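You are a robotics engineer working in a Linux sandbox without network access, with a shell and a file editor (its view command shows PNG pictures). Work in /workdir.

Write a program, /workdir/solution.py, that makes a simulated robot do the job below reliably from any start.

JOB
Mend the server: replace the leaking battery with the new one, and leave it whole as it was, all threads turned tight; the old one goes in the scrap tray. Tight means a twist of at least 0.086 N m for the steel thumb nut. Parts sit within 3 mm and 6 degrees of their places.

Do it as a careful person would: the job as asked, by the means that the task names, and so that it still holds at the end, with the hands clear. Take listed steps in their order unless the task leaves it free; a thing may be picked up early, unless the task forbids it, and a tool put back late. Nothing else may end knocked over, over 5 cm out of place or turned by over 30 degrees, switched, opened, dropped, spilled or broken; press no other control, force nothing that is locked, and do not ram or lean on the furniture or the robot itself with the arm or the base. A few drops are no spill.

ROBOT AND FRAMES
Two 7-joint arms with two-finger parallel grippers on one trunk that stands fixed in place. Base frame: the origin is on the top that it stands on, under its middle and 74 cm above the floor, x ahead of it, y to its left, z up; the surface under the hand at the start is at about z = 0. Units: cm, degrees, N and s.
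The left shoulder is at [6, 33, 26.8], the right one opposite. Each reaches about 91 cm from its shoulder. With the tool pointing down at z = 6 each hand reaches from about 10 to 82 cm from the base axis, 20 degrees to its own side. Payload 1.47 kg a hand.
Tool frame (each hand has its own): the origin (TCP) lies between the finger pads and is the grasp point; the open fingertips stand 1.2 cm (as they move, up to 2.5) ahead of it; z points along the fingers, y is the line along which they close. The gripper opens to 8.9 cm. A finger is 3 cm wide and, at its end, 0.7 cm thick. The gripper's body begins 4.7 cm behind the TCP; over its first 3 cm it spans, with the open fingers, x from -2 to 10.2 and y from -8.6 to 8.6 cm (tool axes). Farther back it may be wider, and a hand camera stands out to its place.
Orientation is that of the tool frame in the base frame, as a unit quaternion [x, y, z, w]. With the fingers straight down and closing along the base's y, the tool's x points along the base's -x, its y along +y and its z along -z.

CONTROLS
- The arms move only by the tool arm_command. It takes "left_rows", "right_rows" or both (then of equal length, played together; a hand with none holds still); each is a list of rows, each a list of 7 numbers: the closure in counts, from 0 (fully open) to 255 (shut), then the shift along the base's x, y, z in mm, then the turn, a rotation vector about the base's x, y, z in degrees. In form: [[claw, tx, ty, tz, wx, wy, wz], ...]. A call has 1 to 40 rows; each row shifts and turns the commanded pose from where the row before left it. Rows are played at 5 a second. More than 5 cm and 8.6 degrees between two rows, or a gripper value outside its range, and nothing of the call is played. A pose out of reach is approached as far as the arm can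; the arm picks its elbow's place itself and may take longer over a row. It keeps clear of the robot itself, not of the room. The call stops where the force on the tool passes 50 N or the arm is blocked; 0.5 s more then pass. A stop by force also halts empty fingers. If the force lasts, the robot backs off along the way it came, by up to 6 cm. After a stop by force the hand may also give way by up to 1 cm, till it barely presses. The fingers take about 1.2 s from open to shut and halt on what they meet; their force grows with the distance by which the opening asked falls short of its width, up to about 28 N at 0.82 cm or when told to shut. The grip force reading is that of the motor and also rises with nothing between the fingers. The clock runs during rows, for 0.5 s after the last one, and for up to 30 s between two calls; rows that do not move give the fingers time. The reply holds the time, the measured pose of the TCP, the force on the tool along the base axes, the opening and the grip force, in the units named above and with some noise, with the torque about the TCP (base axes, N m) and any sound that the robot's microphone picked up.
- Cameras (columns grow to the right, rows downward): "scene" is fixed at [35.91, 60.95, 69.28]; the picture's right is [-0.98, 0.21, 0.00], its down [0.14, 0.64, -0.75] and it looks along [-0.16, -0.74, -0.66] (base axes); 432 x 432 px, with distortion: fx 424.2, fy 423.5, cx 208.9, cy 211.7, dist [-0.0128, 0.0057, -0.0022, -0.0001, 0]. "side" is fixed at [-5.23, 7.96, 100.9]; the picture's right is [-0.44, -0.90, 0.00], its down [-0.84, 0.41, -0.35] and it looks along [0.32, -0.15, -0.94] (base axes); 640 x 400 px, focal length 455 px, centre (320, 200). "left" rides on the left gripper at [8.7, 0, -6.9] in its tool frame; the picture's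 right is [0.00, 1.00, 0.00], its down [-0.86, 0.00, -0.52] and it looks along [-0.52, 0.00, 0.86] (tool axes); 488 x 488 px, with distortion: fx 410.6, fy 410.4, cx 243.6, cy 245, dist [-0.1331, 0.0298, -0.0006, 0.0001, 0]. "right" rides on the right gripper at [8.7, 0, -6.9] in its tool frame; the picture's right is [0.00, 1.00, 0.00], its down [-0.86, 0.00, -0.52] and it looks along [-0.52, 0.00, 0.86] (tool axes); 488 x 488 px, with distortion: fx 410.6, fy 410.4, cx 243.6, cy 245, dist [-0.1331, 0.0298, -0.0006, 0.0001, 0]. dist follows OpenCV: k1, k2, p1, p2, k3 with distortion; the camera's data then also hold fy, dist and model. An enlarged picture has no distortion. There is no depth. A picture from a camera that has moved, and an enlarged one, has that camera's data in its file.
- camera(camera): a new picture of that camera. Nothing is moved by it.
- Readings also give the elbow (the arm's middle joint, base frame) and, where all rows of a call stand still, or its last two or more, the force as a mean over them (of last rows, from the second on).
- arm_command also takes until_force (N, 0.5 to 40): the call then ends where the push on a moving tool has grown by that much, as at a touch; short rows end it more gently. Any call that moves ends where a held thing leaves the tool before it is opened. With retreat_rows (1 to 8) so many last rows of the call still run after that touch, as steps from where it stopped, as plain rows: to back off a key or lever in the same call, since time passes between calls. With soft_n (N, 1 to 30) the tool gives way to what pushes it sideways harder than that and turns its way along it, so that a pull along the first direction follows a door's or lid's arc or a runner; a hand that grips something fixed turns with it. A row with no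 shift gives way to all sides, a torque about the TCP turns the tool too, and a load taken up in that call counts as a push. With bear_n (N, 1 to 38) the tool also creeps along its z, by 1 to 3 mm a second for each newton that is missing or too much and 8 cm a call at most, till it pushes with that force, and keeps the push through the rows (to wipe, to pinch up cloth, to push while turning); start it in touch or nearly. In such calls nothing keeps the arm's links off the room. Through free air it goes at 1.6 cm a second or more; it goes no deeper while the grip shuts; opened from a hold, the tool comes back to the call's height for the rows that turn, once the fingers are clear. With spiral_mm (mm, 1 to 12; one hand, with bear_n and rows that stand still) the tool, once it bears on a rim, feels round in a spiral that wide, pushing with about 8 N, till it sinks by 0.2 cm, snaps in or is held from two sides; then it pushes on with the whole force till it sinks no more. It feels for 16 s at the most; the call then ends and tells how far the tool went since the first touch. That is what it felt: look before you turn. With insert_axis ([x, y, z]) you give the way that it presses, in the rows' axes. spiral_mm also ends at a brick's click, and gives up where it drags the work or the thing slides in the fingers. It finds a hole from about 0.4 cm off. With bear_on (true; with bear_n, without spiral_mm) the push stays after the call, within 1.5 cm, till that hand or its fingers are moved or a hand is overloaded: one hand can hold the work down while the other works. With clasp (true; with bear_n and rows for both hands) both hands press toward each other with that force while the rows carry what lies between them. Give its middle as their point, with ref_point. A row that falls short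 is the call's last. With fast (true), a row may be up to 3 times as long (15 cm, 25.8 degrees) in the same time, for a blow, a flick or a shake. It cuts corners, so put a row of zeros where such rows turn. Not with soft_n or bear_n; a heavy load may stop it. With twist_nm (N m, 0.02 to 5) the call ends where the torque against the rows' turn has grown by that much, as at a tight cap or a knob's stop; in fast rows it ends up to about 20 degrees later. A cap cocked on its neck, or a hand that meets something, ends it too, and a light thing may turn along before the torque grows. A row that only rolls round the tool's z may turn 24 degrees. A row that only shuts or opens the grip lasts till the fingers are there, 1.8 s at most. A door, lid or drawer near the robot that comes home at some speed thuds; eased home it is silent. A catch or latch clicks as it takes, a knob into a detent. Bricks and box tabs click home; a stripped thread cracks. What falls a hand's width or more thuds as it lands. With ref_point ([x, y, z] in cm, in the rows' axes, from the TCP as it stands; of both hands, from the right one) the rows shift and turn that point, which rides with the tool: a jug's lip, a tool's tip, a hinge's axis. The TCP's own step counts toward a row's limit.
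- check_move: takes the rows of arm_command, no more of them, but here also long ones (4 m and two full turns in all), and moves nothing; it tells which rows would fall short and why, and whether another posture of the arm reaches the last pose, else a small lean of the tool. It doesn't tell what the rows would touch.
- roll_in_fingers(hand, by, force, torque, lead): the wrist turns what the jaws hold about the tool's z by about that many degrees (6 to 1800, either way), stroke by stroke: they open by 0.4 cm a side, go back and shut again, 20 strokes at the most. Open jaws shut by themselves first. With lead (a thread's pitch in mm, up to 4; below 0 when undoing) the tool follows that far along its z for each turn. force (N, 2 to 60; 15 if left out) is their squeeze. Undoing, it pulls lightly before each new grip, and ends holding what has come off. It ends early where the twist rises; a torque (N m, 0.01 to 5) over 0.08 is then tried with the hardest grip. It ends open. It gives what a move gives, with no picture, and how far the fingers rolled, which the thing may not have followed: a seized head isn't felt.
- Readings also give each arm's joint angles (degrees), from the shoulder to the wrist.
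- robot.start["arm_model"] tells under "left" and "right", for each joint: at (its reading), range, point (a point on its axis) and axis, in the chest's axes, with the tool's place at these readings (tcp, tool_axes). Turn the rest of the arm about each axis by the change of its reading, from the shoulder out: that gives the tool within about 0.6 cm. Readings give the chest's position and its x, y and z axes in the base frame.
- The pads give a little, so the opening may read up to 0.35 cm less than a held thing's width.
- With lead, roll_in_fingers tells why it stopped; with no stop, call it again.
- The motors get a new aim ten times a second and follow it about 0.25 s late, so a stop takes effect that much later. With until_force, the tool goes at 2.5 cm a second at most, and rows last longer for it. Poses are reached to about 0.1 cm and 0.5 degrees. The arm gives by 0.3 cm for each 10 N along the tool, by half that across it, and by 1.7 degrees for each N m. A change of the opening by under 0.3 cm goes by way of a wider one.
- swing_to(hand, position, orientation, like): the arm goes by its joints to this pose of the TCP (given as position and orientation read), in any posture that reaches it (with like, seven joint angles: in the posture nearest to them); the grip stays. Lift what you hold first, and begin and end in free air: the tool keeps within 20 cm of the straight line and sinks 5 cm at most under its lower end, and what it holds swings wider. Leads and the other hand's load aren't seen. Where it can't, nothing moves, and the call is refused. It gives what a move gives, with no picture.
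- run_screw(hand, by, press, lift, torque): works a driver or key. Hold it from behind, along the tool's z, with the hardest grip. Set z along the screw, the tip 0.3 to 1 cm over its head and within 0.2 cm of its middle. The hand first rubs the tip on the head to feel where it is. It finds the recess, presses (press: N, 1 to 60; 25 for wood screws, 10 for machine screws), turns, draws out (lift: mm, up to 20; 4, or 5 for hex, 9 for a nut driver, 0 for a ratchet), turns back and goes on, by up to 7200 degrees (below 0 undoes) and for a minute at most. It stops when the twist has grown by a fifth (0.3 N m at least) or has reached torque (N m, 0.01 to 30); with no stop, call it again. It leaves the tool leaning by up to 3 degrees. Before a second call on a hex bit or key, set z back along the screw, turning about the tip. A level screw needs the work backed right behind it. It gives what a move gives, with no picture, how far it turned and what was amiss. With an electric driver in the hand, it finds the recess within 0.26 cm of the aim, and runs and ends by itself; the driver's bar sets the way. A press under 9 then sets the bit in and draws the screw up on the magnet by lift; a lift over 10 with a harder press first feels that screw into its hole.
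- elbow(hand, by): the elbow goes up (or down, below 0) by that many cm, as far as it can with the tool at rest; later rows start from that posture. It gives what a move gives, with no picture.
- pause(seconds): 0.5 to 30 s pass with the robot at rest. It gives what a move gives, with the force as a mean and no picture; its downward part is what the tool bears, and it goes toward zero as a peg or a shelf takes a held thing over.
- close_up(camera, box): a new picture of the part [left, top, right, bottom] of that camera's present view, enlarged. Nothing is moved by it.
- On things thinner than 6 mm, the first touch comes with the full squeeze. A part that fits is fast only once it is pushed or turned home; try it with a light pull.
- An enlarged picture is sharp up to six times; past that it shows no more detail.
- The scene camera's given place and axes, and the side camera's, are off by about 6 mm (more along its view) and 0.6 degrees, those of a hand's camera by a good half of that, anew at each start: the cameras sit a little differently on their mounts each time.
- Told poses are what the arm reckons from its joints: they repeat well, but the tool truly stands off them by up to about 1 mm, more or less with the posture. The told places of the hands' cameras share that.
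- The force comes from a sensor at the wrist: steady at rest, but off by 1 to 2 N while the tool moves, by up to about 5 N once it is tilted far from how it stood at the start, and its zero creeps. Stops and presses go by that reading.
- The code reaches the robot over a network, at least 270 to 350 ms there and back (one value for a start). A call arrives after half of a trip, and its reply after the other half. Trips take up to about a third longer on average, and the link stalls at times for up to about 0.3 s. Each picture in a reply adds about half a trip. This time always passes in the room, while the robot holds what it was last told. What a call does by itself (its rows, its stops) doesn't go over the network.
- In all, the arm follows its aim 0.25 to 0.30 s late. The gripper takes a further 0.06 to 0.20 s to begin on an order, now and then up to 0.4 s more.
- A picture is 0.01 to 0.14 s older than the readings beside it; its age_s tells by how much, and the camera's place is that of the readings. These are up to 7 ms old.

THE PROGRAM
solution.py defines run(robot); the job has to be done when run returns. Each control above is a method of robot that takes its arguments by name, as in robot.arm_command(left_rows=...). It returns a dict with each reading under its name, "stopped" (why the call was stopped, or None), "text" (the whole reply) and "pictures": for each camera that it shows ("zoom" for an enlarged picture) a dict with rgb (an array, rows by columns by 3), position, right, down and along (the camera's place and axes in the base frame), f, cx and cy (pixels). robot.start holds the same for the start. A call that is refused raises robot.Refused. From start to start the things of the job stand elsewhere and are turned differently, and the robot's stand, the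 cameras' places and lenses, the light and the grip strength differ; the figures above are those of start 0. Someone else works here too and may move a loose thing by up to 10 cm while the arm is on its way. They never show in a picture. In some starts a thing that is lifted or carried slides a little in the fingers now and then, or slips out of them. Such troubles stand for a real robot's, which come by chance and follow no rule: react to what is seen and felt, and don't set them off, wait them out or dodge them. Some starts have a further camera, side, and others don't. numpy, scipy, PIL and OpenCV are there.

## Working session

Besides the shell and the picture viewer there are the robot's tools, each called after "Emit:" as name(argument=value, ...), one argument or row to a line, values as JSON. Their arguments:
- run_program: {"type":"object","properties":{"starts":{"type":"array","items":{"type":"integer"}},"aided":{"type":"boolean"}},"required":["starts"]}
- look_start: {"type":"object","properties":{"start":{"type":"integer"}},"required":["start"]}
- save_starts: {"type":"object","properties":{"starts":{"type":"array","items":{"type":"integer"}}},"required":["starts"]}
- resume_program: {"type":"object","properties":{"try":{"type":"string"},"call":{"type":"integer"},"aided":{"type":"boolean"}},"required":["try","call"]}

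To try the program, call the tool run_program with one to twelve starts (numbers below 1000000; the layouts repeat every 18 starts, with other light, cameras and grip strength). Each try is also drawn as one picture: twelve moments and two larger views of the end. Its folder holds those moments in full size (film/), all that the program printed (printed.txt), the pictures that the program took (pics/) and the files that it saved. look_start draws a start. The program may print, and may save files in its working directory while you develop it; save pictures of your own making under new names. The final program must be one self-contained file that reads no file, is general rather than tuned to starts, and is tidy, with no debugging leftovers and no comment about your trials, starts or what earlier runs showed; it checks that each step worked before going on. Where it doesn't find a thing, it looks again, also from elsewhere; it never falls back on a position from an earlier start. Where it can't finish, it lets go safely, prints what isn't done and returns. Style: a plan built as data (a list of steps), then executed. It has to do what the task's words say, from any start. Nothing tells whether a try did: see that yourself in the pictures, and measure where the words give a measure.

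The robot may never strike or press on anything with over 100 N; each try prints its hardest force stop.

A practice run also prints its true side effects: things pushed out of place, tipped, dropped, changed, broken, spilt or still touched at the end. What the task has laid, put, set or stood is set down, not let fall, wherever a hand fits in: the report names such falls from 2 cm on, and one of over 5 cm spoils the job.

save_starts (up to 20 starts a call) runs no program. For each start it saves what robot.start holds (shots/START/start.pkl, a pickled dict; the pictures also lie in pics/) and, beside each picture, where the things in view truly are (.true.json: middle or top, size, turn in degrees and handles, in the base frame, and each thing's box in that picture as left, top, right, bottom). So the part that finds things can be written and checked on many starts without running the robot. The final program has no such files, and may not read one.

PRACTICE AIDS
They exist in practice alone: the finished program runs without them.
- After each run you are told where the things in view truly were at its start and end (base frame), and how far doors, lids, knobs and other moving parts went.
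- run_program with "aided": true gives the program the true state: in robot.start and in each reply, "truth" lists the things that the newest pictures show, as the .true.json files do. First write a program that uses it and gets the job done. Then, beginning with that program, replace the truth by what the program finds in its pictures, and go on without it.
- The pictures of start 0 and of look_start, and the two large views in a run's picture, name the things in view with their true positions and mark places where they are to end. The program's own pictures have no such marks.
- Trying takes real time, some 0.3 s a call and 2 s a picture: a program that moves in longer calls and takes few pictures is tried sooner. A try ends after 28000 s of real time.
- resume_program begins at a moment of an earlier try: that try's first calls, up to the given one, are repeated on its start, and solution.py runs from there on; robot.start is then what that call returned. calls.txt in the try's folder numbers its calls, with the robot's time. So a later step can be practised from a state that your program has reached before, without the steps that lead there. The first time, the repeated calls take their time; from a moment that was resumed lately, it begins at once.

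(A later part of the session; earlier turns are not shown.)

Emit:
run_program(
  starts=[22,31,24,27,46,54,57,68,70,71,58,67],
  aided=true,
)

```text
start 22: the program ran to its end; ended at 915 s after 438 calls; force stops 0; side effects: none; picture: runs/027_start22/film.png
truly, at the start (base frame, cm): server base middle [26.2, -25.9, 4.4], turned -73.0 degrees; new battery middle [9.4, -18.7, 1.0], turned 9.0 degrees; server cover middle [26.2, -25.9, 5.7], turned -73.0 degrees; steel thumb nut middle [24.6, -20.6, 8.5], turned -73.0 degrees; steel thumb nut middle [27.8, -31.2, 8.5], turned -73.0 degrees; scrap tray top [16.5, -48.8, 0.3], turned -6.0 degrees; server leaflet middle [52.1, -25.7, 13.3], turned -106.0 degrees; scrap tray middle [16.5, -48.8, 1.5], turned -6.0 degrees; box file middle [59.5, -75.0, 18.0], turned -90.0 degrees; coffee mug middle [42.1, 22.0, 4.8], turned 168.0 degrees
truly, at the end (base frame, cm): server base middle [26.1, -26.1, 4.4], turned -71.0 degrees; new battery middle [9.4, -18.7, 1.0], turned 9.0 degrees; battery clamp middle [52.0, 7.8, 1.4], turned 0.0 degrees; main board middle [36.1, -2.2, 1.1], turned -150.0 degrees; drive board middle [18.0, -6.2, 0.8], turned -120.0 degrees; server cover middle [25.9, 7.9, 4.7], turned -30.0 degrees; steel thumb nut middle [34.1, -16.0, 0.7], turned 121.0 degrees; steel thumb nut middle [26.0, -10.0, 0.7], turned 88.0 degrees; leaking battery middle [36.9, -30.9, 1.9], turned -158.0 degrees; scrap tray top [16.5, -48.8, 0.3], turned -6.0 degrees; server leaflet middle [54.2, -25.6, 13.3], turned -101.0 degrees; coffee mug middle [42.1, 22.0, 4.8], turned 168.0 degrees
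Stopped: the hand met something on its way to the leaking battery. Not done: put the leaking battery in the scrap tray; put in the new battery; put back the battery clamp; put back the main board; put back the drive board; put back the cover; screw the left nut on tight; screw the right nut on tight; take the hands clear.
setbacks: ['#322 the leaking battery slipped out of the fingers', '#368 the hand met something on its way to the leaking battery', '#379 the hand met something on its way to the leaking battery', '#390 the hand met something on its way to the leaking battery', '#401 the hand met something on its way to the leaking battery', '#412 the hand met something on its way to the leaking battery', '#423 the hand met something on its way to the leaking battery', '#434 the hand met something on its way to the leaking battery'] cpu 53 wall 1096

start 31: the program ran to its end; ended at 1217 s after 672 calls; force stops 0; side effects: none; picture: runs/027_start31/film.png
truly, at the start (base frame, cm): server base middle [36.0, 13.0, 4.4], turned -145.0 degrees; new battery middle [27.2, 0.0, 1.0], turned 128.0 degrees; main board middle [36.0, 13.0, 4.9], turned -145.0 degrees; server cover middle [36.0, 13.0, 5.7], turned -145.0 degrees; steel thumb nut middle [40.5, 16.2, 8.5], turned -145.0 degrees; steel thumb nut middle [31.5, 9.9, 8.5], turned -145.0 degrees; leaking battery middle [36.0, 13.0, 2.0], turned -145.0 degrees; scrap tray top [26.1, -23.1, 0.3], turned 11.0 degrees; server leaflet middle [57.4, -5.1, 13.3], turned -93.0 degrees; coffee mug middle [47.0, 47.0, 4.8], turned 168.0 degrees; scrap tray middle [26.1, -23.1, 1.5], turned 11.0 degrees
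truly, at the end (base frame, cm): server base middle [36.3, 13.4, 4.4], turned -149.0 degrees; new battery middle [36.3, 13.4, 2.0], turned -149.0 degrees; main board middle [36.3, 13.4, 4.9], turned -149.0 degrees; server cover middle [36.4, 13.4, 5.7], turned -149.0 degrees; steel thumb nut middle [41.0, 16.3, 8.5], turned 70.0 degrees; steel thumb nut middle [31.6, 10.6, 8.5], turned 66.0 degrees; leaking battery middle [26.2, -23.3, 1.4], turned 11.0 degrees; scrap tray top [26.1, -23.1, 0.3], turned 11.0 degrees; server leaflet middle [57.4, -5.1, 13.3], turned -93.0 degrees; scrap tray middle [26.1, -23.1, 1.5], turned 11.0 degrees
The server is mended.
setbacks: ['#508 the thread has not taken the left nut'] cpu 24 wall 1543

start 24: the program ran to its end; ended at 1546 s after 805 calls; force stops 0; side effects: none; picture: runs/027_start24/film.png
truly, at the start (base frame, cm): server base middle [31.3, 13.9, 4.4], turned -50.0 degrees; new battery middle [12.0, 6.1, 1.0], turned -144.0 degrees; main board middle [31.3, 13.9, 4.9], turned -50.0 degrees; server cover middle [31.3, 13.9, 5.7], turned -50.0 degrees; steel thumb nut middle [27.8, 18.1, 8.5], turned -50.0 degrees; steel thumb nut middle [34.9, 9.7, 8.5], turned -50.0 degrees; scrap tray top [22.0, -24.1, 0.3], turned -26.0 degrees; server leaflet middle [52.6, 3.2, 13.3], turned -84.0 degrees; scrap tray middle [22.0, -24.1, 1.5], turned -26.0 degrees
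truly, at the end (base frame, cm): server base middle [31.6, 13.8, 4.4], turned -48.0 degrees; new battery middle [31.6, 13.7, 2.0], turned -48.0 degrees; main board middle [31.5, 13.7, 4.9], turned -48.0 degrees; server cover middle [31.6, 13.8, 5.7], turned -48.0 degrees; steel thumb nut middle [27.9, 17.9, 8.5], turned 109.0 degrees; steel thumb nut middle [35.2, 9.7, 8.5], turned 138.0 degrees; leaking battery middle [22.0, -24.3, 1.4], turned -26.0 degrees; scrap tray top [22.0, -24.1, 0.3], turned -26.0 degrees; server leaflet middle [52.6, 3.2, 13.3], turned -84.0 degrees; scrap tray middle [22.0, -24.1, 1.5], turned -26.0 degrees
The server is mended.
setbacks: ['#550 the cover is not where it was'] cpu 51 wall 1864

start 27: the program ran to its end; ended at 1505 s after 804 calls; force stops 0; side effects: none; picture: runs/027_start27/film.png
truly, at the start (base frame, cm): server base middle [31.7, 22.6, 4.4], turned -78.0 degrees; new battery middle [21.7, 9.7, 1.0], turned 83.0 degrees; main board middle [31.7, 22.6, 4.9], turned -78.0 degrees; server cover middle [31.7, 22.6, 5.7], turned -78.0 degrees; steel thumb nut middle [30.6, 28.0, 8.5], turned -78.0 degrees; steel thumb nut middle [32.8, 17.2, 8.5], turned -78.0 degrees; server leaflet middle [52.6, 15.7, 13.3], turned -96.0 degrees; coffee mug middle [47.1, 57.0, 4.8], turned 168.0 degrees
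truly, at the end (base frame, cm): server base middle [31.5, 22.3, 4.4], turned -78.0 degrees; new battery middle [31.5, 22.2, 2.0], turned -77.0 degrees; main board middle [31.5, 22.2, 4.9], turned -77.0 degrees; server cover middle [31.6, 22.2, 5.7], turned -78.0 degrees; steel thumb nut middle [30.3, 27.6, 8.5], turned 132.0 degrees; steel thumb nut middle [32.7, 16.9, 8.5], turned 124.0 degrees; leaking battery middle [16.1, -15.6, 1.4], turned -37.0 degrees; scrap tray top [16.0, -15.5, 0.3], turned -37.0 degrees; server leaflet middle [52.6, 15.7, 13.3], turned -96.0 degrees; scrap tray middle [16.0, -15.5, 1.5], turned -37.0 degrees
The server is mended.
setbacks: ['#199 the drive board slipped out of the fingers', '#381 the new battery slipped out of the fingers', '#430 the new battery slipped out of the fingers'] cpu 55 wall 1775

start 46: the program ran to its end; ended at 1356 s after 752 calls; force stops 0; side effects: none; picture: runs/027_start46/film.png
truly, at the start (base frame, cm): server base middle [34.4, -20.3, 4.4], turned -11.0 degrees; new battery middle [28.4, -9.9, 1.0], turned 117.0 degrees; main board middle [34.4, -20.3, 4.9], turned -11.0 degrees; server cover middle [34.4, -20.3, 5.7], turned -11.0 degrees; steel thumb nut middle [29.0, -19.3, 8.5], turned -11.0 degrees; steel thumb nut middle [39.8, -21.3, 8.5], turned -11.0 degrees; leaking battery middle [34.4, -20.3, 2.0], turned -11.0 degrees; scrap tray top [24.8, -36.0, 0.3], turned -21.0 degrees; server leaflet middle [56.5, -16.8, 13.3], turned -94.0 degrees; coffee mug middle [47.1, 27.0, 4.8], turned 168.0 degrees; scrap tray middle [24.8, -36.0, 1.5], turned -21.0 degrees; box file middle [64.5, -70.0, 18.0], turned -90.0 degrees
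truly, at the end (base frame, cm): server base middle [33.7, -20.0, 4.4], turned -11.0 degrees; new battery middle [33.6, -19.9, 2.0], turned -11.0 degrees; main board middle [33.6, -20.0, 4.9], turned -11.0 degrees; server cover middle [33.6, -19.9, 5.7], turned -11.0 degrees; steel thumb nut middle [28.3, -18.9, 8.5], turned -75.0 degrees; steel thumb nut middle [39.1, -21.0, 8.5], turned -18.0 degrees; leaking battery middle [24.7, -36.2, 1.4], turned 159.0 degrees; scrap tray top [24.8, -36.0, 0.3], turned -21.0 degrees; server leaflet middle [56.5, -16.8, 13.3], turned -94.0 degrees; coffee mug middle [47.1, 27.0, 4.8], turned 168.0 degrees
The server is mended.
setbacks: ['#496 the fingers missed the cover', '#501 the cover is not where it was'] cpu 38 wall 1733

start 54: the program ran to its end; ended at 1571 s after 841 calls; force stops 0; side effects: none; picture: runs/027_start54/film.png
truly, at the start (base frame, cm): server base middle [16.5, -2.4, 4.4], turned -122.0 degrees; new battery middle [34.8, -3.1, 1.0], turned 162.0 degrees; main board middle [16.5, -2.4, 4.9], turned -122.0 degrees; server cover middle [16.5, -2.4, 5.7], turned -122.0 degrees; steel thumb nut middle [19.4, 2.3, 8.5], turned -122.0 degrees; steel thumb nut middle [13.6, -7.1, 8.5], turned -122.0 degrees; scrap tray top [27.4, -28.9, 0.3], turned -9.0 degrees; server leaflet middle [60.4, 0.4, 13.3], turned -95.0 degrees; scrap tray middle [27.4, -28.9, 1.5], turned -9.0 degrees; coffee mug middle [47.1, 37.0, 4.8], turned 168.0 degrees
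truly, at the end (base frame, cm): server base middle [16.2, -2.0, 4.4], turned -122.0 degrees; new battery middle [16.2, -1.9, 2.0], turned -122.0 degrees; main board middle [16.2, -1.9, 4.9], turned -122.0 degrees; server cover middle [16.2, -2.0, 5.7], turned -122.0 degrees; steel thumb nut middle [19.1, 2.7, 8.5], turned 89.0 degrees; steel thumb nut middle [13.4, -6.6, 8.5], turned -6.0 degrees; leaking battery middle [27.5, -29.1, 1.4], turned -9.0 degrees; scrap tray top [27.4, -28.9, 0.3], turned -9.0 degrees; server leaflet middle [60.4, 0.4, 13.3], turned -95.0 degrees
The server is mended.
setbacks: ['#168 the right nut slipped out of the fingers', '#302 the right nut slipped out of the fingers'] cpu 120 wall 1884

start 57: the program ran to its end; ended at 1414 s after 801 calls; force stops 0; side effects: none; picture: runs/027_start57/film.png
truly, at the start (base frame, cm): server base middle [31.1, 16.3, 4.4], turned -110.0 degrees; new battery middle [29.2, 1.0, 1.0], turned -53.0 degrees; main board middle [31.1, 16.3, 4.9], turned -110.0 degrees; server cover middle [31.1, 16.3, 5.7], turned -110.0 degrees; steel thumb nut middle [33.0, 21.5, 8.5], turned -110.0 degrees; steel thumb nut middle [29.3, 11.1, 8.5], turned -110.0 degrees; leaking battery middle [31.1, 16.3, 2.0], turned -110.0 degrees; scrap tray top [24.9, -24.7, 0.3], turned 21.0 degrees; server leaflet middle [62.5, -0.3, 13.3], turned -91.0 degrees; coffee mug middle [47.1, 47.0, 4.8], turned 168.0 degrees; scrap tray middle [24.9, -24.7, 1.5], turned 21.0 degrees
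truly, at the end (base frame, cm): server base middle [30.5, 15.5, 4.4], turned -103.0 degrees; new battery middle [30.5, 15.4, 2.0], turned -103.0 degrees; main board middle [30.5, 15.5, 4.9], turned -103.0 degrees; server cover middle [30.5, 15.4, 5.7], turned -103.0 degrees; steel thumb nut middle [31.7, 20.9, 8.5], turned 84.0 degrees; steel thumb nut middle [29.3, 10.1, 8.5], turned 101.0 degrees; leaking battery middle [24.8, -25.0, 1.4], turned 21.0 degrees; scrap tray top [24.9, -24.7, 0.3], turned 21.0 degrees; server leaflet middle [62.5, -0.3, 13.3], turned -91.0 degrees; scrap tray middle [24.9, -24.7, 1.5], turned 21.0 degrees
The server is mended.
setbacks: ['#335 the battery clamp is not where it was'] cpu 66 wall 1773

start 68: the program ran to its end; ended at 890 s after 487 calls; force stops 4, the hardest at 87 N; side effects: none; picture: runs/027_start68/film.png
truly, at the start (base frame, cm): server base middle [24.8, 15.7, 4.4], turned -86.0 degrees; new battery middle [34.3, -1.2, 1.0], turned 92.0 degrees; main board middle [24.8, 15.7, 4.9], turned -86.0 degrees; server cover middle [24.8, 15.7, 5.7], turned -86.0 degrees; steel thumb nut middle [24.5, 21.2, 8.5], turned -86.0 degrees; steel thumb nut middle [25.2, 10.2, 8.5], turned -86.0 degrees; scrap tray top [24.1, -24.8, 0.3], turned -27.0 degrees; server leaflet middle [51.0, 1.6, 13.3], turned -92.0 degrees; coffee mug middle [47.1, 47.0, 4.8], turned 168.0 degrees; scrap tray middle [24.1, -24.8, 1.5], turned -27.0 degrees; pen pot middle [71.5, 48.0, 4.9], turned -90.0 degrees
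truly, at the end (base frame, cm): server base middle [29.8, -11.9, 4.4], turned 98.0 degrees; new battery middle [34.3, -1.0, 1.0], turned 92.0 degrees; battery clamp middle [25.2, -0.3, 1.4], turned -100.0 degrees; main board middle [14.0, 15.7, 1.1], turned -90.0 degrees; drive board middle [26.0, 31.7, 0.8], turned -150.0 degrees; server cover middle [34.0, 13.8, 4.7], turned -90.0 degrees; steel thumb nut middle [16.0, 3.8, 0.7], turned -70.0 degrees; steel thumb nut middle [34.2, 25.9, 0.7], turned -37.0 degrees; leaking battery middle [34.6, -8.9, 1.9], turned -76.0 degrees; scrap tray top [24.1, -24.8, 0.3], turned -27.0 degrees; server leaflet middle [51.0, 1.6, 13.3], turned -92.0 degrees
Stopped: the left arm did not get there. Not done: put the leaking battery in the scrap tray; put in the new battery; put back the battery clamp; put back the main board; put back the drive board; put back the cover; screw the left nut on tight; screw the right nut on tight; take the hands clear.
setbacks: ['#318 the left arm did not get there', '#328 the left arm did not get there', '#342 the hand met something on its way to the leaking battery', '#350 the server is not where it was', '#447 the fingers missed the leaking battery', '#460 the fingers missed the leaking battery', '#473 the left arm did not get there', '#483 the left arm did not get there'] cpu 46 wall 1087

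start 70: the program ran to its end; ended at 1100 s after 627 calls; force stops 0; side effects: none; picture: runs/027_start70/film.png
truly, at the start (base frame, cm): server base middle [16.7, 0.5, 4.4], turned -106.0 degrees; new battery middle [26.4, -10.0, 1.0], turned -95.0 degrees; server cover middle [16.7, 0.5, 5.7], turned -106.0 degrees; steel thumb nut middle [18.2, 5.8, 8.5], turned -106.0 degrees; steel thumb nut middle [15.2, -4.8, 8.5], turned -106.0 degrees; scrap tray top [24.4, -24.3, 0.3], turned -20.0 degrees; server leaflet middle [56.3, -12.2, 13.3], turned -99.0 degrees; scrap tray middle [24.4, -24.3, 1.5], turned -20.0 degrees; coffee mug middle [47.1, 42.0, 4.8], turned 168.0 degrees; box file middle [64.5, -55.0, 18.0], turned -90.0 degrees
truly, at the end (base frame, cm): server base middle [16.8, 0.5, 4.4], turned -104.0 degrees; new battery middle [16.8, 0.4, 2.0], turned -104.0 degrees; server cover middle [16.8, 0.4, 5.7], turned -104.0 degrees; steel thumb nut middle [18.1, 5.8, 8.5], turned 112.0 degrees; steel thumb nut middle [15.5, -4.9, 8.5], turned 108.0 degrees; leaking battery middle [24.7, -24.3, 1.4], turned -21.0 degrees; scrap tray top [24.4, -24.3, 0.3], turned -20.0 degrees; server leaflet middle [56.3, -12.2, 13.3], turned -99.0 degrees; scrap tray middle [24.4, -24.3, 1.5], turned -20.0 degrees
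The server is mended.
setbacks: [] cpu 23 wall 1420

start 71: the program ran to its end; ended at 1436 s after 787 calls; force stops 0; side effects: none; picture: runs/027_start71/film.png
truly, at the start (base frame, cm): server base middle [24.7, 24.0, 4.4], turned -63.0 degrees; new battery middle [30.0, 3.0, 1.0], turned 116.0 degrees; main board middle [24.7, 24.0, 4.9], turned -63.0 degrees; server cover middle [24.7, 24.0, 5.7], turned -63.0 degrees; steel thumb nut middle [22.1, 28.9, 8.5], turned -63.0 degrees; steel thumb nut middle [27.2, 19.1, 8.5], turned -63.0 degrees; scrap tray top [18.2, -14.8, 0.3], turned -36.0 degrees; server leaflet middle [61.4, 19.2, 13.3], turned -93.0 degrees; coffee mug middle [47.1, 57.0, 4.8], turned 168.0 degrees
truly, at the end (base frame, cm): server base middle [25.9, 22.8, 4.4], turned -152.0 degrees; new battery middle [25.9, 22.8, 2.0], turned -152.0 degrees; server cover middle [25.9, 22.8, 5.7], turned -152.0 degrees; steel thumb nut middle [30.8, 25.4, 8.5], turned -107.0 degrees; steel thumb nut middle [21.1, 20.2, 8.5], turned -59.0 degrees; leaking battery middle [18.3, -15.0, 1.4], turned 144.0 degrees; scrap tray top [18.2, -14.8, 0.3], turned -36.0 degrees; scrap tray middle [18.2, -14.8, 1.5], turned -36.0 degrees; server leaflet middle [61.4, 19.2, 13.3], turned -93.0 degrees
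The server is mended.
setbacks: ['#520 the left arm did not get there', '#527 the server is not where it was', '#546 the left nut slipped out of the fingers', '#652 the right nut is not where it was'] cpu 53 wall 1810

start 58: the program ran to its end; ended at 790 s after 406 calls; force stops 0; side effects: pc battery is still touched; picture: runs/027_start58/film.png
truly, at the start (base frame, cm): server base middle [26.2, -25.9, 4.4], turned -73.0 degrees; new battery middle [9.4, -18.7, 1.0], turned 9.0 degrees; server cover middle [26.2, -25.9, 5.7], turned -73.0 degrees; steel thumb nut middle [24.6, -20.6, 8.5], turned -73.0 degrees; steel thumb nut middle [27.8, -31.2, 8.5], turned -73.0 degrees; scrap tray top [16.5, -48.8, 0.3], turned -6.0 degrees; box file middle [59.5, -75.0, 18.0], turned -90.0 degrees; server leaflet middle [52.1, -25.7, 13.3], turned -106.0 degrees; scrap tray middle [16.5, -48.8, 1.5], turned -6.0 degrees; coffee mug middle [42.1, 22.0, 4.8], turned 168.0 degrees; pen pot middle [66.5, 23.0, 4.9], turned -90.0 degrees
truly, at the end (base frame, cm): server base middle [26.2, -25.9, 4.4], turned -72.0 degrees; new battery middle [9.4, -18.7, 2.4], turned 8.0 degrees; battery clamp middle [15.9, -8.0, 1.4], turned -150.0 degrees; main board middle [52.0, 10.1, 1.1], turned -150.0 degrees; drive board middle [28.0, -10.0, 0.8], turned 30.0 degrees; server cover middle [26.0, 2.1, 4.7], turned 0.0 degrees; steel thumb nut middle [34.1, -15.9, 0.7], turned 118.0 degrees; steel thumb nut middle [17.9, -13.9, 0.7], turned -122.0 degrees; scrap tray top [16.5, -48.8, 0.3], turned -6.0 degrees; scrap tray middle [16.5, -48.8, 1.5], turned -6.0 degrees; server leaflet middle [52.1, -25.7, 13.3], turned -106.0 degrees
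Could not clear up: the right arm cannot reach there.
Stopped: the right arm cannot reach there. Not done: put in the new battery; put back the battery clamp; put back the main board; put back the drive board; put back the cover; screw the left nut on tight; screw the right nut on tight; take the hands clear.
setbacks: ['#337 the leaking battery is not where it was', '#391 the right arm cannot reach there', '#393 the right arm cannot reach there', '#395 the right arm cannot reach there', '#397 the right arm cannot reach there', '#399 the right arm cannot reach there', '#401 the right arm cannot reach there', '#403 the right arm cannot reach there', '#405 the right arm cannot reach there', '#406 the right arm cannot reach there'] cpu 60 wall 961

start 67: the program ran to its end; ended at 1298 s after 692 calls; force stops 0; side effects: none; picture: runs/027_start67/film.png
truly, at the start (base frame, cm): server base middle [36.0, 13.0, 4.4], turned -145.0 degrees; new battery middle [27.2, 0.0, 1.0], turned 128.0 degrees; main board middle [36.0, 13.0, 4.9], turned -145.0 degrees; server cover middle [36.0, 13.0, 5.7], turned -145.0 degrees; steel thumb nut middle [40.5, 16.2, 8.5], turned -145.0 degrees; steel thumb nut middle [31.5, 9.9, 8.5], turned -145.0 degrees; leaking battery middle [36.0, 13.0, 2.0], turned -145.0 degrees; scrap tray top [26.1, -23.1, 0.3], turned 11.0 degrees; server leaflet middle [57.4, -5.1, 13.3], turned -93.0 degrees; coffee mug middle [47.0, 47.0, 4.8], turned 168.0 degrees; scrap tray middle [26.1, -23.1, 1.5], turned 11.0 degrees
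truly, at the end (base frame, cm): server base middle [35.7, 12.8, 4.4], turned -142.0 degrees; new battery middle [35.8, 12.7, 2.0], turned -142.0 degrees; main board middle [35.7, 12.8, 4.9], turned -143.0 degrees; server cover middle [35.8, 12.8, 5.7], turned -142.0 degrees; steel thumb nut middle [40.1, 16.1, 8.5], turned 76.0 degrees; steel thumb nut middle [31.4, 9.4, 8.5], turned -155.0 degrees; leaking battery middle [26.1, -23.3, 1.4], turned 11.0 degrees; scrap tray top [26.1, -23.1, 0.3], turned 11.0 degrees; server leaflet middle [57.4, -5.1, 13.3], turned -93.0 degrees; scrap tray middle [26.1, -23.1, 1.5], turned 11.0 degrees
The server is mended.
setbacks: ['#336 the battery clamp is not where it was'] cpu 33 wall 1672
```

```bash
cd /workdir/dev; cat sh.sh lg.sh; W=330 C=70 ./lg.sh 027_start68 300 345 'sightings|colour_share'
```

```text
#!/bin/bash
./lg.sh "$@" | sed 's/ q \[[^]]*\] el \[[^]]*\] */ /; s/STOP in row/STOP/; s/(\(left\|right\) hand)//' | cut -c1-${C:-130}
#!/bin/bash
# lg.sh run from to [pattern to drop]
awk -v a=$2 -v b=$3 '{ if (match($0,/^  #[0-9]+/)) n=substr($1,2)+0; if (n>=a && n<=b) print }' /workdir/runs/$1/log.txt | grep -Ev "${4:-truth}" | sed "s/arm_c //; s/'until_force'/uf/; s/'twist_nm'/tw/; s/, /,/g; s/\['stops so far: [0-9]*'\]//" | cut -c1-${W:-200}
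  #300 t564 r 2  <26.01 -0.46 6.73 y90.0 T179.8> w 1.8 F [-0.5,0.1,-0.6] Tz 0.03 q [-31,26,86,144,-40,41,-2] el [20,-35,53]  
  #301 t565 r 2  <26.01 -0.46 6.73 y90.0 T179.8> w 1.8 F [-0.7,0.2,-0.6] Tz 0.01 q [-31,26,86,144,-40,41,-2] el [20,-35,53]  
  #302 t566 r 2  <25.98 -0.36 6.82 y90.0 T179.8> w 1.8 F [-0.5,0.1,-0.4] Tz 0.01 q [-31,26,87,144,-40,42,-2] el [20,-35,53]  
  #303 t567 r 1  <25.97 -0.36 6.82 y90.0 T179.8> w 1.8 F [-0.5,0.2,-0.6] Tz 0.01 q [-31,26,87,144,-40,42,-2] el [20,-35,53]  
  #304 t572 r 21 {uf: 3.0} <26.03 -0.38 4.54 y90.0 T179.8> w 1.8 F [-0.5,0.3,0.1] Tz 0.03 q [-23,26,77,144,-44,38,0] el [21,-34,53] STOP in row 17 (right hand): the force on the tool changed by as much as was asked; the commanded pose now  
 = lower <26.00 -0.33 0.00 y-90.0 t0.0,0.0> -0.90 -> -0.03 
  #305 t573 r 1  <26.03 -0.38 4.53 y90.0 T179.8> w 3.19 F [-0.5,-0.1,-0.4] Tz 0.01 q [-23,26,77,144,-44,38,0] el [21,-34,53]  
  #306 t574 r 2  <26.03 -0.42 6.74 y90.0 T179.8> w 3.19 F [-0.5,-0.2,-0.4] Tz 0.0 q [-30,25,86,144,-40,41,-2] el [20,-35,53]  
== STEP put the leaking battery in the scrap tray call 306
 = choose leaking battery -> 12.28 leftN G3.7E <23.56 -25.13 0.32 y-26.7 t0.0,0.0> True 
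 = choose leaking battery -> 11.60 leftN G7.0 <16.00 -8.39 -0.06 y90.0 t0.0,0.0> False (3.5s)
 > adopt leftN
  #308 t582 r 16  <35.68 -3.33 33.07 y44.9 T179.8> w 3.19 F [-0.5,-0.4,-0.4] Tz 0.01 q [-61,28,121,111,-23,84,21] el [15,-41,54]  
  #309 t587 swing r 0  <12.89 -21.12 114.66 y-119.8 T44.1> w 3.19 F [-0.7,-0.3,-0.4] Tz -0.05 q [56,-8,1,23,3,30,-1] el [6,-32,57]  
  #310 t590 swing l 0  <35.71 3.35 33.02 y-45.2 T180.0> w 8.88 F [0.4,0.2,0.3] Tz 0.0 q [44,-12,1,112,0,79,0] el [5,33,57]  
 > calibrate server
 > inspect server <24.75 15.61 3.02 y-176.5 T179.9>
  #312 t596 l 24  <27.66 15.84 11.36 y-176.6 T179.7> w 8.88 F [0.7,0.0,-0.3] Tz 0.0 q [60,-31,-24,164,-17,46,-125] el [3,44,54]  
  #313 truth [('servbase',[24.8,15.6,4.4],-86.0,0),('newbatt',[34.3,-1.2,1.0],92.0,0),('battclam',[26.0,-0.3,1.4],-90.0,0),('mainboar',[14.0,15.7,1.1],-90.0,0),('drivboar',[26.0,31.7,0.8],-150.0,0),('servcove',[34.0,13.8,4.7],-90.0,0),('thumnut',[16.0,3.8,0.7],-70.0,0),('thumnut',[34.2,25.9,0.7],-37.0,0),('leakbatt',[24.8,15.6,2
 = fit v313 P13 <24.75 15.61 0.00 y-86.5 t0.0,0.0> -> (<24.82 15.64 -0.01 y-86.0 t-0.1,0.0> 0.70) 
 > grasp leaking battery G7.0
  #314 t598 l 1  <27.74 15.74 11.36 y-176.4 T180.0> w 8.28 F [0.5,-0.3,-0.1] Tz 0.0 q [60,-31,-24,164,-17,46,-125] el [3,44,54]  
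  #316 t600 l 5  <24.77 15.63 11.63 y-175.9 T179.9> w 8.28 F [0.9,0.1,-0.3] Tz 0.0 q [61,-37,-20,167,-16,49,-121] el [1,46,53]  
  #318 t602 l 5  <25.01 15.22 9.27 y-175.4 T179.7> w 8.4 F [-1.3,-0.2,5.2] Tz -0.08 q [61,-31,-21,168,-17,42,-120] el [2,44,54] STOP in row 5 (left hand): the force on the tool passed its limit at 50 N (the readings are from after the  ['stops so far: 1,the hardest at 50 N']
!! SETBACK the left arm did not get there
 > recover
  #319 t604 l 1  <24.96 15.32 9.21 y-175.4 T179.6> w 8.76 F [0.1,1.9,-1.4] Tz -0.02 q [61,-31,-21,169,-17,42,-120] el [2,44,54]  ['stops so far: 1,the hardest at 50 N']
  #320 t606 l 2  <25.00 15.34 11.30 y-175.5 T179.5> w 8.81 F [0.8,-0.1,0.1] Tz 0.01 q [61,-35,-20,167,-16,48,-120] el [1,45,54]  ['stops so far: 1,the hardest at 50 N']
 = choose leaking battery -> 17.16 leftN G3.7E <23.56 -25.13 0.32 y-26.7 t0.0,0.0> True 
 = choose leaking battery -> 11.30 leftN G7.0 <16.00 -8.36 -0.06 y90.0 t0.0,0.0> False (3.3s)
 > adopt leftN
 > calibrate server
 > inspect server <24.82 15.64 3.04 y-176.0 T179.9>
  #322 t612 l 5  <27.80 15.95 11.21 y-176.0 T179.4> w 8.81 F [0.9,0.2,0.1] Tz 0.0 q [60,-30,-24,164,-17,46,-125] el [2,43,54]  ['stops so far: 1,the hardest at 50 N']
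  #323 truth [('servbase',[24.8,15.6,4.4],-86.0,0),('newbatt',[34.3,-1.2,1.0],92.0,0),('battclam',[26.0,-0.3,1.4],-90.0,0),('mainboar',[14.0,15.7,1.1],-90.0,0),('drivboar',[26.0,31.7,0.8],-150.0,0),('servcove',[34.0,13.8,4.7],-90.0,0),('thumnut',[16.0,3.8,0.7],-70.0,0),('thumnut',[34.2,25.9,0.7],-37.0,0),('leakbatt',[24.8,15.6,2
 = fit v323 P13 <24.82 15.64 0.00 y-86.0 t0.0,0.0> -> (<24.87 15.63 -0.01 y-85.9 t-0.1,0.0> 0.65) 
 > grasp leaking battery G7.0
  #324 t613 l 1  <27.79 15.95 11.21 y-176.0 T179.4> w 8.28 F [1.0,0.3,0.3] Tz 0.0 q [60,-30,-24,164,-17,46,-125] el [2,43,54]  ['stops so far: 1,the hardest at 50 N']
  #326 t616 l 5  <24.84 15.73 11.40 y-176.0 T179.4> w 8.28 F [0.7,0.1,-0.2] Tz 0.0 q [61,-36,-20,167,-16,49,-121] el [1,45,54]  ['stops so far: 1,the hardest at 50 N']
  #328 t618 l 5  <24.82 15.46 8.64 y-176.3 T179.8> w 8.33 F [-2.7,3.4,-0.6] Tz 0.02 q [61,-30,-21,169,-17,40,-121] el [2,43,55] STOP in row 5 (left hand): the force on the tool passed its limit at 87 N (the readings are from after the  ['stops so far: 2,the hardest at 87 N']
!! SETBACK the left arm did not get there
 > recover
  #329 t619 l 1  <25.14 15.33 9.11 y-175.8 T179.2> w 8.81 F [0.3,0.6,-0.1] Tz -0.01 q [61,-30,-21,168,-17,42,-120] el [2,43,55]  ['stops so far: 2,the hardest at 87 N']
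  #330 t621 l 2  <25.15 15.32 11.91 y-175.8 T179.2> w 8.83 F [0.9,0.3,0.0] Tz 0.01 q [61,-35,-20,166,-16,49,-121] el [1,45,54]  ['stops so far: 2,the hardest at 87 N']
 = choose leaking battery -> 25.80 leftN G3.7E <23.56 -25.13 0.32 y-26.7 t0.0,0.0> True 
 = choose leaking battery -> 12.79 leftN G7.0 <16.00 -8.37 -0.06 y90.0 t0.0,0.0> False (3.5s)
 > adopt leftN
 > calibrate server
 > inspect server <24.86 15.64 3.04 y-175.9 T179.9>
  #332 t627 l 6  <28.19 15.67 14.86 y-175.3 T179.3> w 8.83 F [0.6,0.1,-0.1] Tz 0.0 q [60,-35,-21,160,-16,54,-124] el [1,45,54]  ['stops so far: 2,the hardest at 87 N']
  #333 truth [('servbase',[24.9,15.5,4.4],-86.0,0),('newbatt',[34.3,-1.2,1.0],92.0,0),('battclam',[26.0,-0.3,1.4],-90.0,0),('mainboar',[14.0,15.7,1.1],-90.0,0),('drivboar',[26.0,31.7,0.8],-150.0,0),('servcove',[34.0,13.8,4.7],-90.0,0),('thumnut',[16.0,3.8,0.7],-70.0,0),('thumnut',[34.2,25.9,0.7],-37.0,0),('leakbatt',[24.9,15.5,2
 = fit v333 P13 <24.88 15.44 0.00 y-85.9 t0.0,0.0> -> (<24.91 15.51 -0.03 y-86.0 t0.1,0.0> 0.58) 
 > grasp leaking battery G7.0
  #334 t629 l 1  <28.18 15.68 14.84 y-175.3 T179.3> w 8.35 F [0.8,-0.3,-0.2] Tz 0.0 q [60,-34,-21,160,-16,54,-124] el [1,45,54]  ['stops so far: 2,the hardest at 87 N']
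  #336 t631 l 5  <25.21 15.40 11.99 y-175.3 T179.2> w 8.35 F [1.0,-0.1,-0.1] Tz 0.01 q [60,-36,-19,166,-16,49,-120] el [1,45,54]  ['stops so far: 2,the hardest at 87 N']
  #338 t633 l 5  <25.40 15.17 6.45 y-175.2 T179.2> w 8.33 F [2.9,-4.1,2.8] Tz 0.05 q [61,-23,-22,169,-17,34,-120] el [4,40,56]  ['stops so far: 2,the hardest at 87 N']
  #339 t634 l 2  <25.26 15.23 6.25 y-175.6 T179.4> w 8.28 F [3.1,-5.6,3.6] Tz 0.03 q [61,-23,-22,170,-16,33,-121] el [4,40,56]  ['stops so far: 2,the hardest at 87 N']
  #340 t636 l 2  <25.25 15.25 6.22 y-175.6 T179.6> w 8.28 F [2.9,-7.3,5.8] Tz 0.02 q [61,-23,-22,170,-16,33,-122] el [4,40,56]  ['stops so far: 2,the hardest at 87 N']
  #341 t637 l 1  <25.11 15.36 6.18 y-176.1 T179.9> w 8.28 F [2.6,-7.8,4.9] Tz 0.04 q [61,-23,-22,170,-16,33,-122] el [4,40,56]  ['stops so far: 2,the hardest at 87 N']
  #342 t638 l 9 {uf: 6.0} <25.12 15.35 6.16 y-176.1 T179.9> w 8.33 F [0.4,-0.8,0.1] Tz 0.0 q [61,-23,-22,170,-16,33,-122] el [4,40,56] STOP in row 3 (left hand): the force on the tool changed by as much as was asked; the commanded pose now li ['stops so far: 2,the hardest at 87 N']
!! SETBACK the hand met something on its way to the leaking battery
 > recover
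  #343 t640 l 1  <25.15 15.30 6.11 y-176.1 T179.8> w 8.45 F [0.6,-2.3,-1.8] Tz 0.01 q [61,-23,-22,170,-16,33,-122] el [4,40,56]  ['stops so far: 2,the hardest at 87 N']
  #344 t641 l 2  <24.98 15.46 11.26 y-176.1 T179.8> w 8.45 F [0.9,-0.1,-6.5] Tz 0.0 q [60,-35,-20,167,-15,48,-122] el [1,45,54]  ['stops so far: 2,the hardest at 87 N']
 = choose leaking battery -> 43.28 leftN G3.7E <23.56 -25.13 0.32 y-26.7 t0.0,0.0> True 
 = choose leaking battery -> 13.75 leftF G7.0 <16.00 -8.49 -0.06 y90.0 t0.0,0.0> False (3.9s)
 > adopt leftF
```

View /workdir/runs/027_start68/film.png

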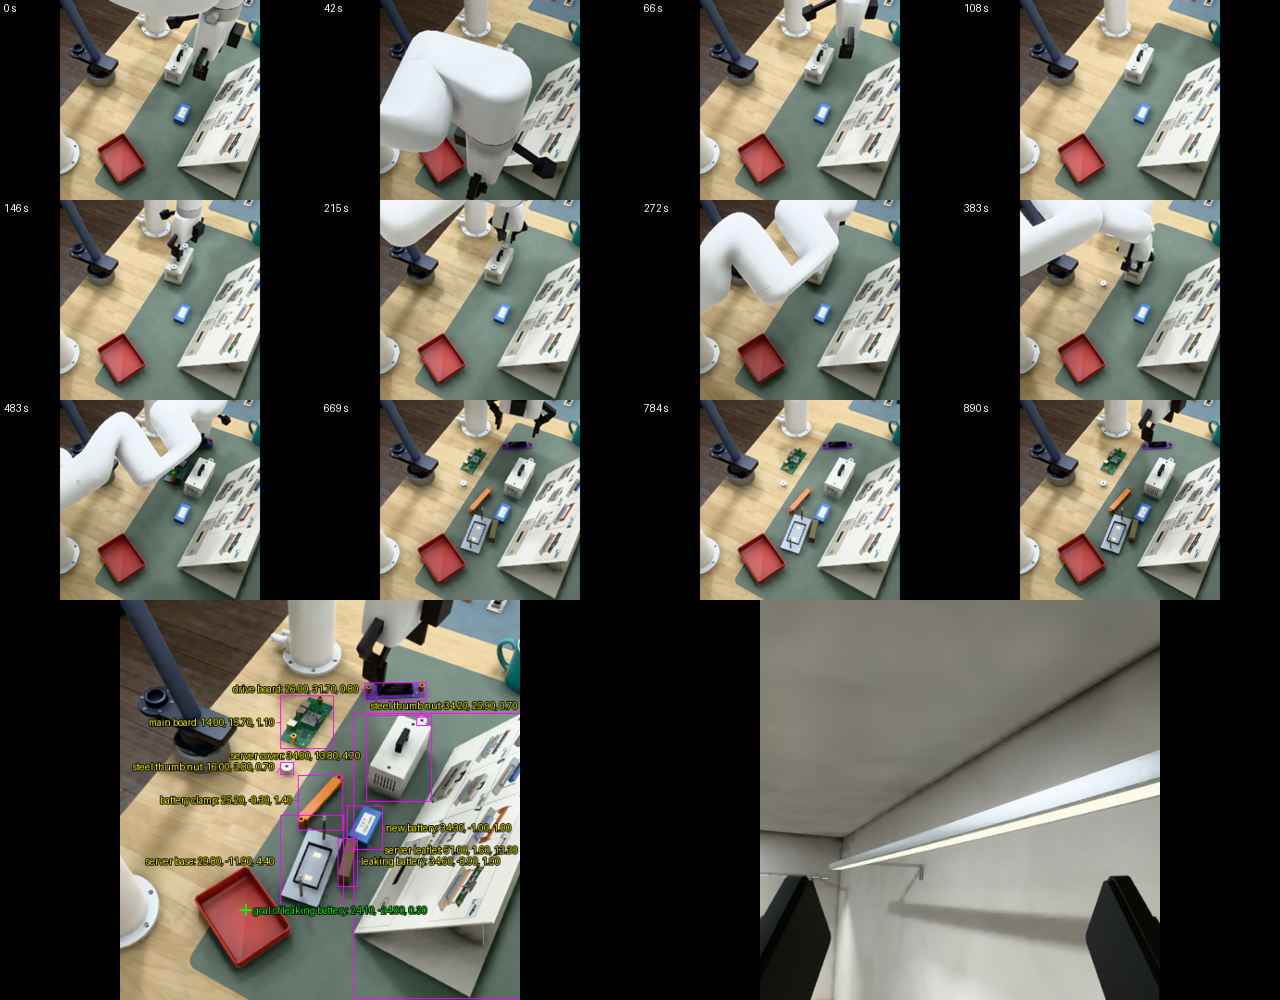

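```bash
cd /workdir/dev; W=260 ./lg.sh 027_start71 508 528 'sightings|colour_share|truth'; echo; W=300 ./lg.sh 027_start58 368 394 'sightings|colour_share|truth'
```

```text
  #510 t927 l 14  <23.09 23.25 21.76 y101.4 T179.7> w 2.13 F [0.1,0.2,-0.4] Tz -0.03 q [-98,31,145,142,161,-65,-20] el [7,45,54]  
 = fit v511 P40 <24.57 23.98 0.00 y-62.7 t0.0,0.0> -> (<24.59 24.12 0.01 y-62.9 t-0.0,0.0> 0.82) 
 > poise <22.09 29.02 7.81 y100.9 t-0.0,0.0> 1.30
  #513 t930 l 7  <22.07 29.06 14.79 y101.3 T179.7> w 2.13 F [-0.3,0.3,-0.3] Tz -0.01 q [-108,35,141,156,154,-56,-25] el [5,47,53]  
 = HOLD left nut <-0.06 0.00 2.81 y0.0 T180.0> change [ 0.   -0.   -0.04  0.    0.    0.  ] None
  #516 t933 l 3  <22.03 29.11 11.87 y101.4 T179.7> w 2.13 F [0.0,0.6,-0.4] Tz -0.01 q [-107,31,138,159,152,-49,-24] el [6,45,54]  
  #517 t934 l 2  <22.11 29.06 11.87 y100.8 T179.9> w 2.13 F [-0.2,0.4,-0.3] Tz -0.01 q [-107,32,138,159,152,-49,-25] el [6,46,54]  
  #518 t935 l 1  <22.12 29.06 11.87 y100.8 T179.9> w 2.13 F [-0.2,0.6,-0.5] Tz -0.01 q [-107,32,138,159,152,-49,-25] el [6,46,54]  
  #519 t938 l 9 {uf: 3.0} <22.10 29.09 11.17 y100.9 T179.9> w 2.13 F [0.5,0.1,-3.1] Tz 0.0 q [-106,31,137,160,152,-47,-24] el [6,45,54] STOP in row 7 (left hand): the force on the tool changed by as much as was asked; the commanded pose now li 
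 = lower <22.09 29.02 7.81 y100.9 t-0.0,0.0> 0.04 -> 0.59 
  #520 t942 l 16 {tw: 0.12} <22.18 28.99 11.13 y-6.8 T179.8> w 2.13 F [0.1,-0.7,-0.2] Tz -0.01 q [-101,33,134,160,149,-49,-127] el [7,46,53]  ["left hand out of reach,approached as far as the arm can: row 15 (row 15: the arm would meet the robot's body; short 
!! SETBACK the left arm did not get there
 > recover
  #521 t944 l 4  <22.21 29.06 14.90 y-6.8 T179.8> w 2.16 F [-0.8,0.6,-7.3] Tz -0.06 q [-111,34,143,156,156,-55,-136] el [4,46,54]  
 = choose left nut -> 0.23 leftF G2.1E <22.09 29.02 7.81 y27.1 t-0.0,0.0> True 
  #522 CHECK left hand would fall short: row 23 (row 23: the arm would meet the robot's body; short by 1.2 cm and 0.0 degrees; another posture of the arm reaches the last pose)
 > insert left nut <-5.50 0.00 7.80 y174.0 t0.0,0.0> 0.49
 > inspect server <22.07 29.07 10.58 y111.0 T180.0>
  #526 t951 l 22  <24.26 23.53 21.82 y110.7 T179.7> w 2.08 F [-0.4,0.4,-9.6] Tz -0.01 q [-100,30,144,141,161,-65,-14] el [7,44,54]  
 = fit v527 P40 <25.04 25.51 0.00 y-56.2 t0.0,0.0> -> (<25.08 25.52 -0.00 y-55.3 t-0.0,0.0> 0.09) 
!! SETBACK the server is not where it was
 > recover
  #528 t952 l 1  <24.27 23.53 21.81 y110.7 T179.7> w 2.08 F [0.2,0.4,-9.5] Tz -0.01 q [-100,29,144,141,161,-65,-14] el [7,44,54]  
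 > find server
 > views_round server 27
 > adopt leftF

  #369 t702 r 16  <17.19 -58.35 13.22 y-105.0 T179.9> w 8.85 F [0.3,-0.3,0.3] Tz 0.01 q [-14,-48,-53,160,-42,62,72] el [-14,-32,49]  
  #373 t708 r 15  <14.29 -54.92 13.22 y179.9 T179.8> w 8.85 F [0.1,0.1,0.4] Tz -0.01 q [-35,-52,-37,168,-33,62,137] el [-13,-24,48]  
 = views_round leaking battery 13.12 -1 -> v362,366,370,374 
 = fit v362,366,370,374 P3 <16.86 -48.39 0.38 y-5.7 t-0.3,-1.4> -> (<16.81 -48.40 0.35 y-5.7 t0.0,-0.4> 0.69) 
 = fit v362,366,370,374 P3 <16.82 -48.34 0.38 y174.3 t0.2,-5.4> -> (<16.81 -48.40 0.35 y174.3 t0.0,-0.4> 0.69) 
 = fit v362,366,370,374 P3 <16.82 -48.44 2.30 y-5.9 T178.5> -> (<16.81 -48.41 2.27 y-5.7 T179.6> 0.69) 
 = fit v362,366,370,374 P3 <16.80 -48.46 2.27 y174.3 T177.6> -> (<16.81 -48.41 2.27 y174.3 T179.6> 0.69) 
 = fit v362,366,370,374 P3 <16.79 -48.40 0.17 y-5.4 t-0.3,-1.4> -> (<16.81 -48.40 0.35 y-5.7 t0.0,-0.4> 0.69) 
 = run -> (<16.81 -48.40 0.35 y-5.7 t0.0,-0.4> 0.69) (3.7s)
 = found <16.81 -48.40 0.35 y-5.7 t0.0,-0.4> -> None 
== STEP put in the new battery call 374
 = choose new battery -> inf None None None False 
 = choose new battery -> 20.98 rightF G3.7 <32.00 -53.95 0.00 y0.0 t0.0,0.0> False (3.9s)
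 > adopt rightF
  #376 t724 r 37  <35.58 -3.23 33.11 y45.0 T179.7> w 8.85 F [0.3,-0.1,0.4] Tz 0.0 q [64,-12,-17,112,-4,80,3] el [7,-35,56]  
  #377 t730 swing r 0  <32.15 -6.92 33.05 y-100.1 T179.9> w 8.85 F [0.2,-0.1,0.7] Tz 0.0 q [-7,16,66,90,165,-83,-20] el [17,-30,54]  
 > calibrate new battery
 > inspect new battery <8.77 -19.19 3.03 y-168.0 T150.0>
  #379 t735 r 14  <10.85 -14.61 24.97 y-167.8 T179.7> w 8.85 F [-0.2,-0.1,0.6] Tz 0.0 q [-52,34,148,139,161,-72,94] el [16,-41,53]  
 = fit v380 P2 <9.49 -18.75 0.00 y7.4 t0.0,0.0> -> (<9.32 -18.75 -0.01 y8.1 t0.0,0.0> 0.87) 
 > grasp new battery G3.7
  #381 t737 r 1  <10.86 -14.59 24.98 y-167.8 T179.8> w 5.12 F [0.1,0.2,0.3] Tz 0.0 q [-52,34,148,139,161,-72,94] el [16,-41,53]  
  #383 t740 r 9  <11.45 -18.39 6.01 y-171.7 T150.0> w 5.12 F [0.1,0.0,0.2] Tz 0.0 q [-24,42,79,148,154,-48,72] el [27,-37,48]  
  #385 t742 r 2  <11.45 -18.41 6.06 y-171.7 T150.1> w 5.12 F [0.4,0.1,0.0] Tz 0.0 q [-25,42,80,148,155,-48,72] el [27,-37,48]  
  #386 t743 r 1  <11.45 -18.41 6.06 y-171.7 T150.1> w 5.12 F [0.3,0.3,0.0] Tz 0.01 q [-25,42,80,148,155,-48,72] el [27,-37,48]  
  #387 t746 r 10 {uf: 6.0} <9.64 -18.74 2.96 y-171.7 T150.1> w 5.12 F [0.3,-0.3,0.0] Tz -0.02 q [-18,43,73,151,151,-41,76] el [28,-35,47]  
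  #388 t748 r 1  <9.66 -18.74 2.98 y-171.4 T150.0> w 3.67 F [0.4,0.1,1.2] Tz -0.01 q [-18,43,73,151,151,-41,75] el [28,-35,47]  
  #390 t750 r 4 {uf: 5} <9.65 -18.76 4.41 y-171.4 T150.0> w 3.67 F [0.4,0.3,-1.2] Tz 0.01 q [-22,42,77,151,154,-43,74] el [27,-36,48]  
 = lifts -> True 
 > set_down new battery <32.00 -53.95 0.00 y0.0 t0.0,0.0>
 > poise <32.00 -53.95 0.00 y0.0 t0.0,0.0> 2.20
  #391 CHECK right hand would fall short: row 3,4 (row 3: the arm would meet the robot's body; short by 0.7 cm and 2.0 degrees; another posture of the arm reaches the last pose)
!! SETBACK the right arm cannot reach there
 > recover
  #392 t752 r 1  <9.65 -18.75 4.40 y-171.4 T150.0> w 3.67 F [0.2,0.1,-1.2] Tz -0.01 q [-22,42,77,151,154,-43,74] el [27,-36,48]  
 = choose new battery -> inf None None None False 
 = choose new battery -> 9.08 rightF G3.7 <36.00 -53.95 0.00 y150.0 t0.0,0.0> False (3.7s)
 > set_down new battery <36.00 -53.95 0.00 y150.0 t0.0,0.0>
 > poise <36.00 -53.95 0.00 y150.0 t0.0,0.0> 2.20
  #393 CHECK right hand would fall short: row 3,4 (row 3: the arm would meet the robot's body; short by 0.7 cm and 2.0 degrees; another posture of the arm reaches the last pose)
!! SETBACK the right arm cannot reach there
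 > recover
  #394 t757 r 1  <9.65 -18.75 4.40 y-171.4 T150.0> w 3.67 F [0.2,0.2,-0.9] Tz 0.01 q [-22,42,77,151,154,-43,74] el [27,-36,48]  
 = choose new battery -> inf None None None False 
 = choose new battery -> 9.34 rightF G3.7 <32.00 -49.95 0.00 y150.0 t0.0,0.0> False (3.7s)
 > set_down new battery <32.00 -49.95 0.00 y150.0 t0.0,0.0>
 > poise <32.00 -49.95 0.00 y150.0 t0.0,0.0> 2.20
```

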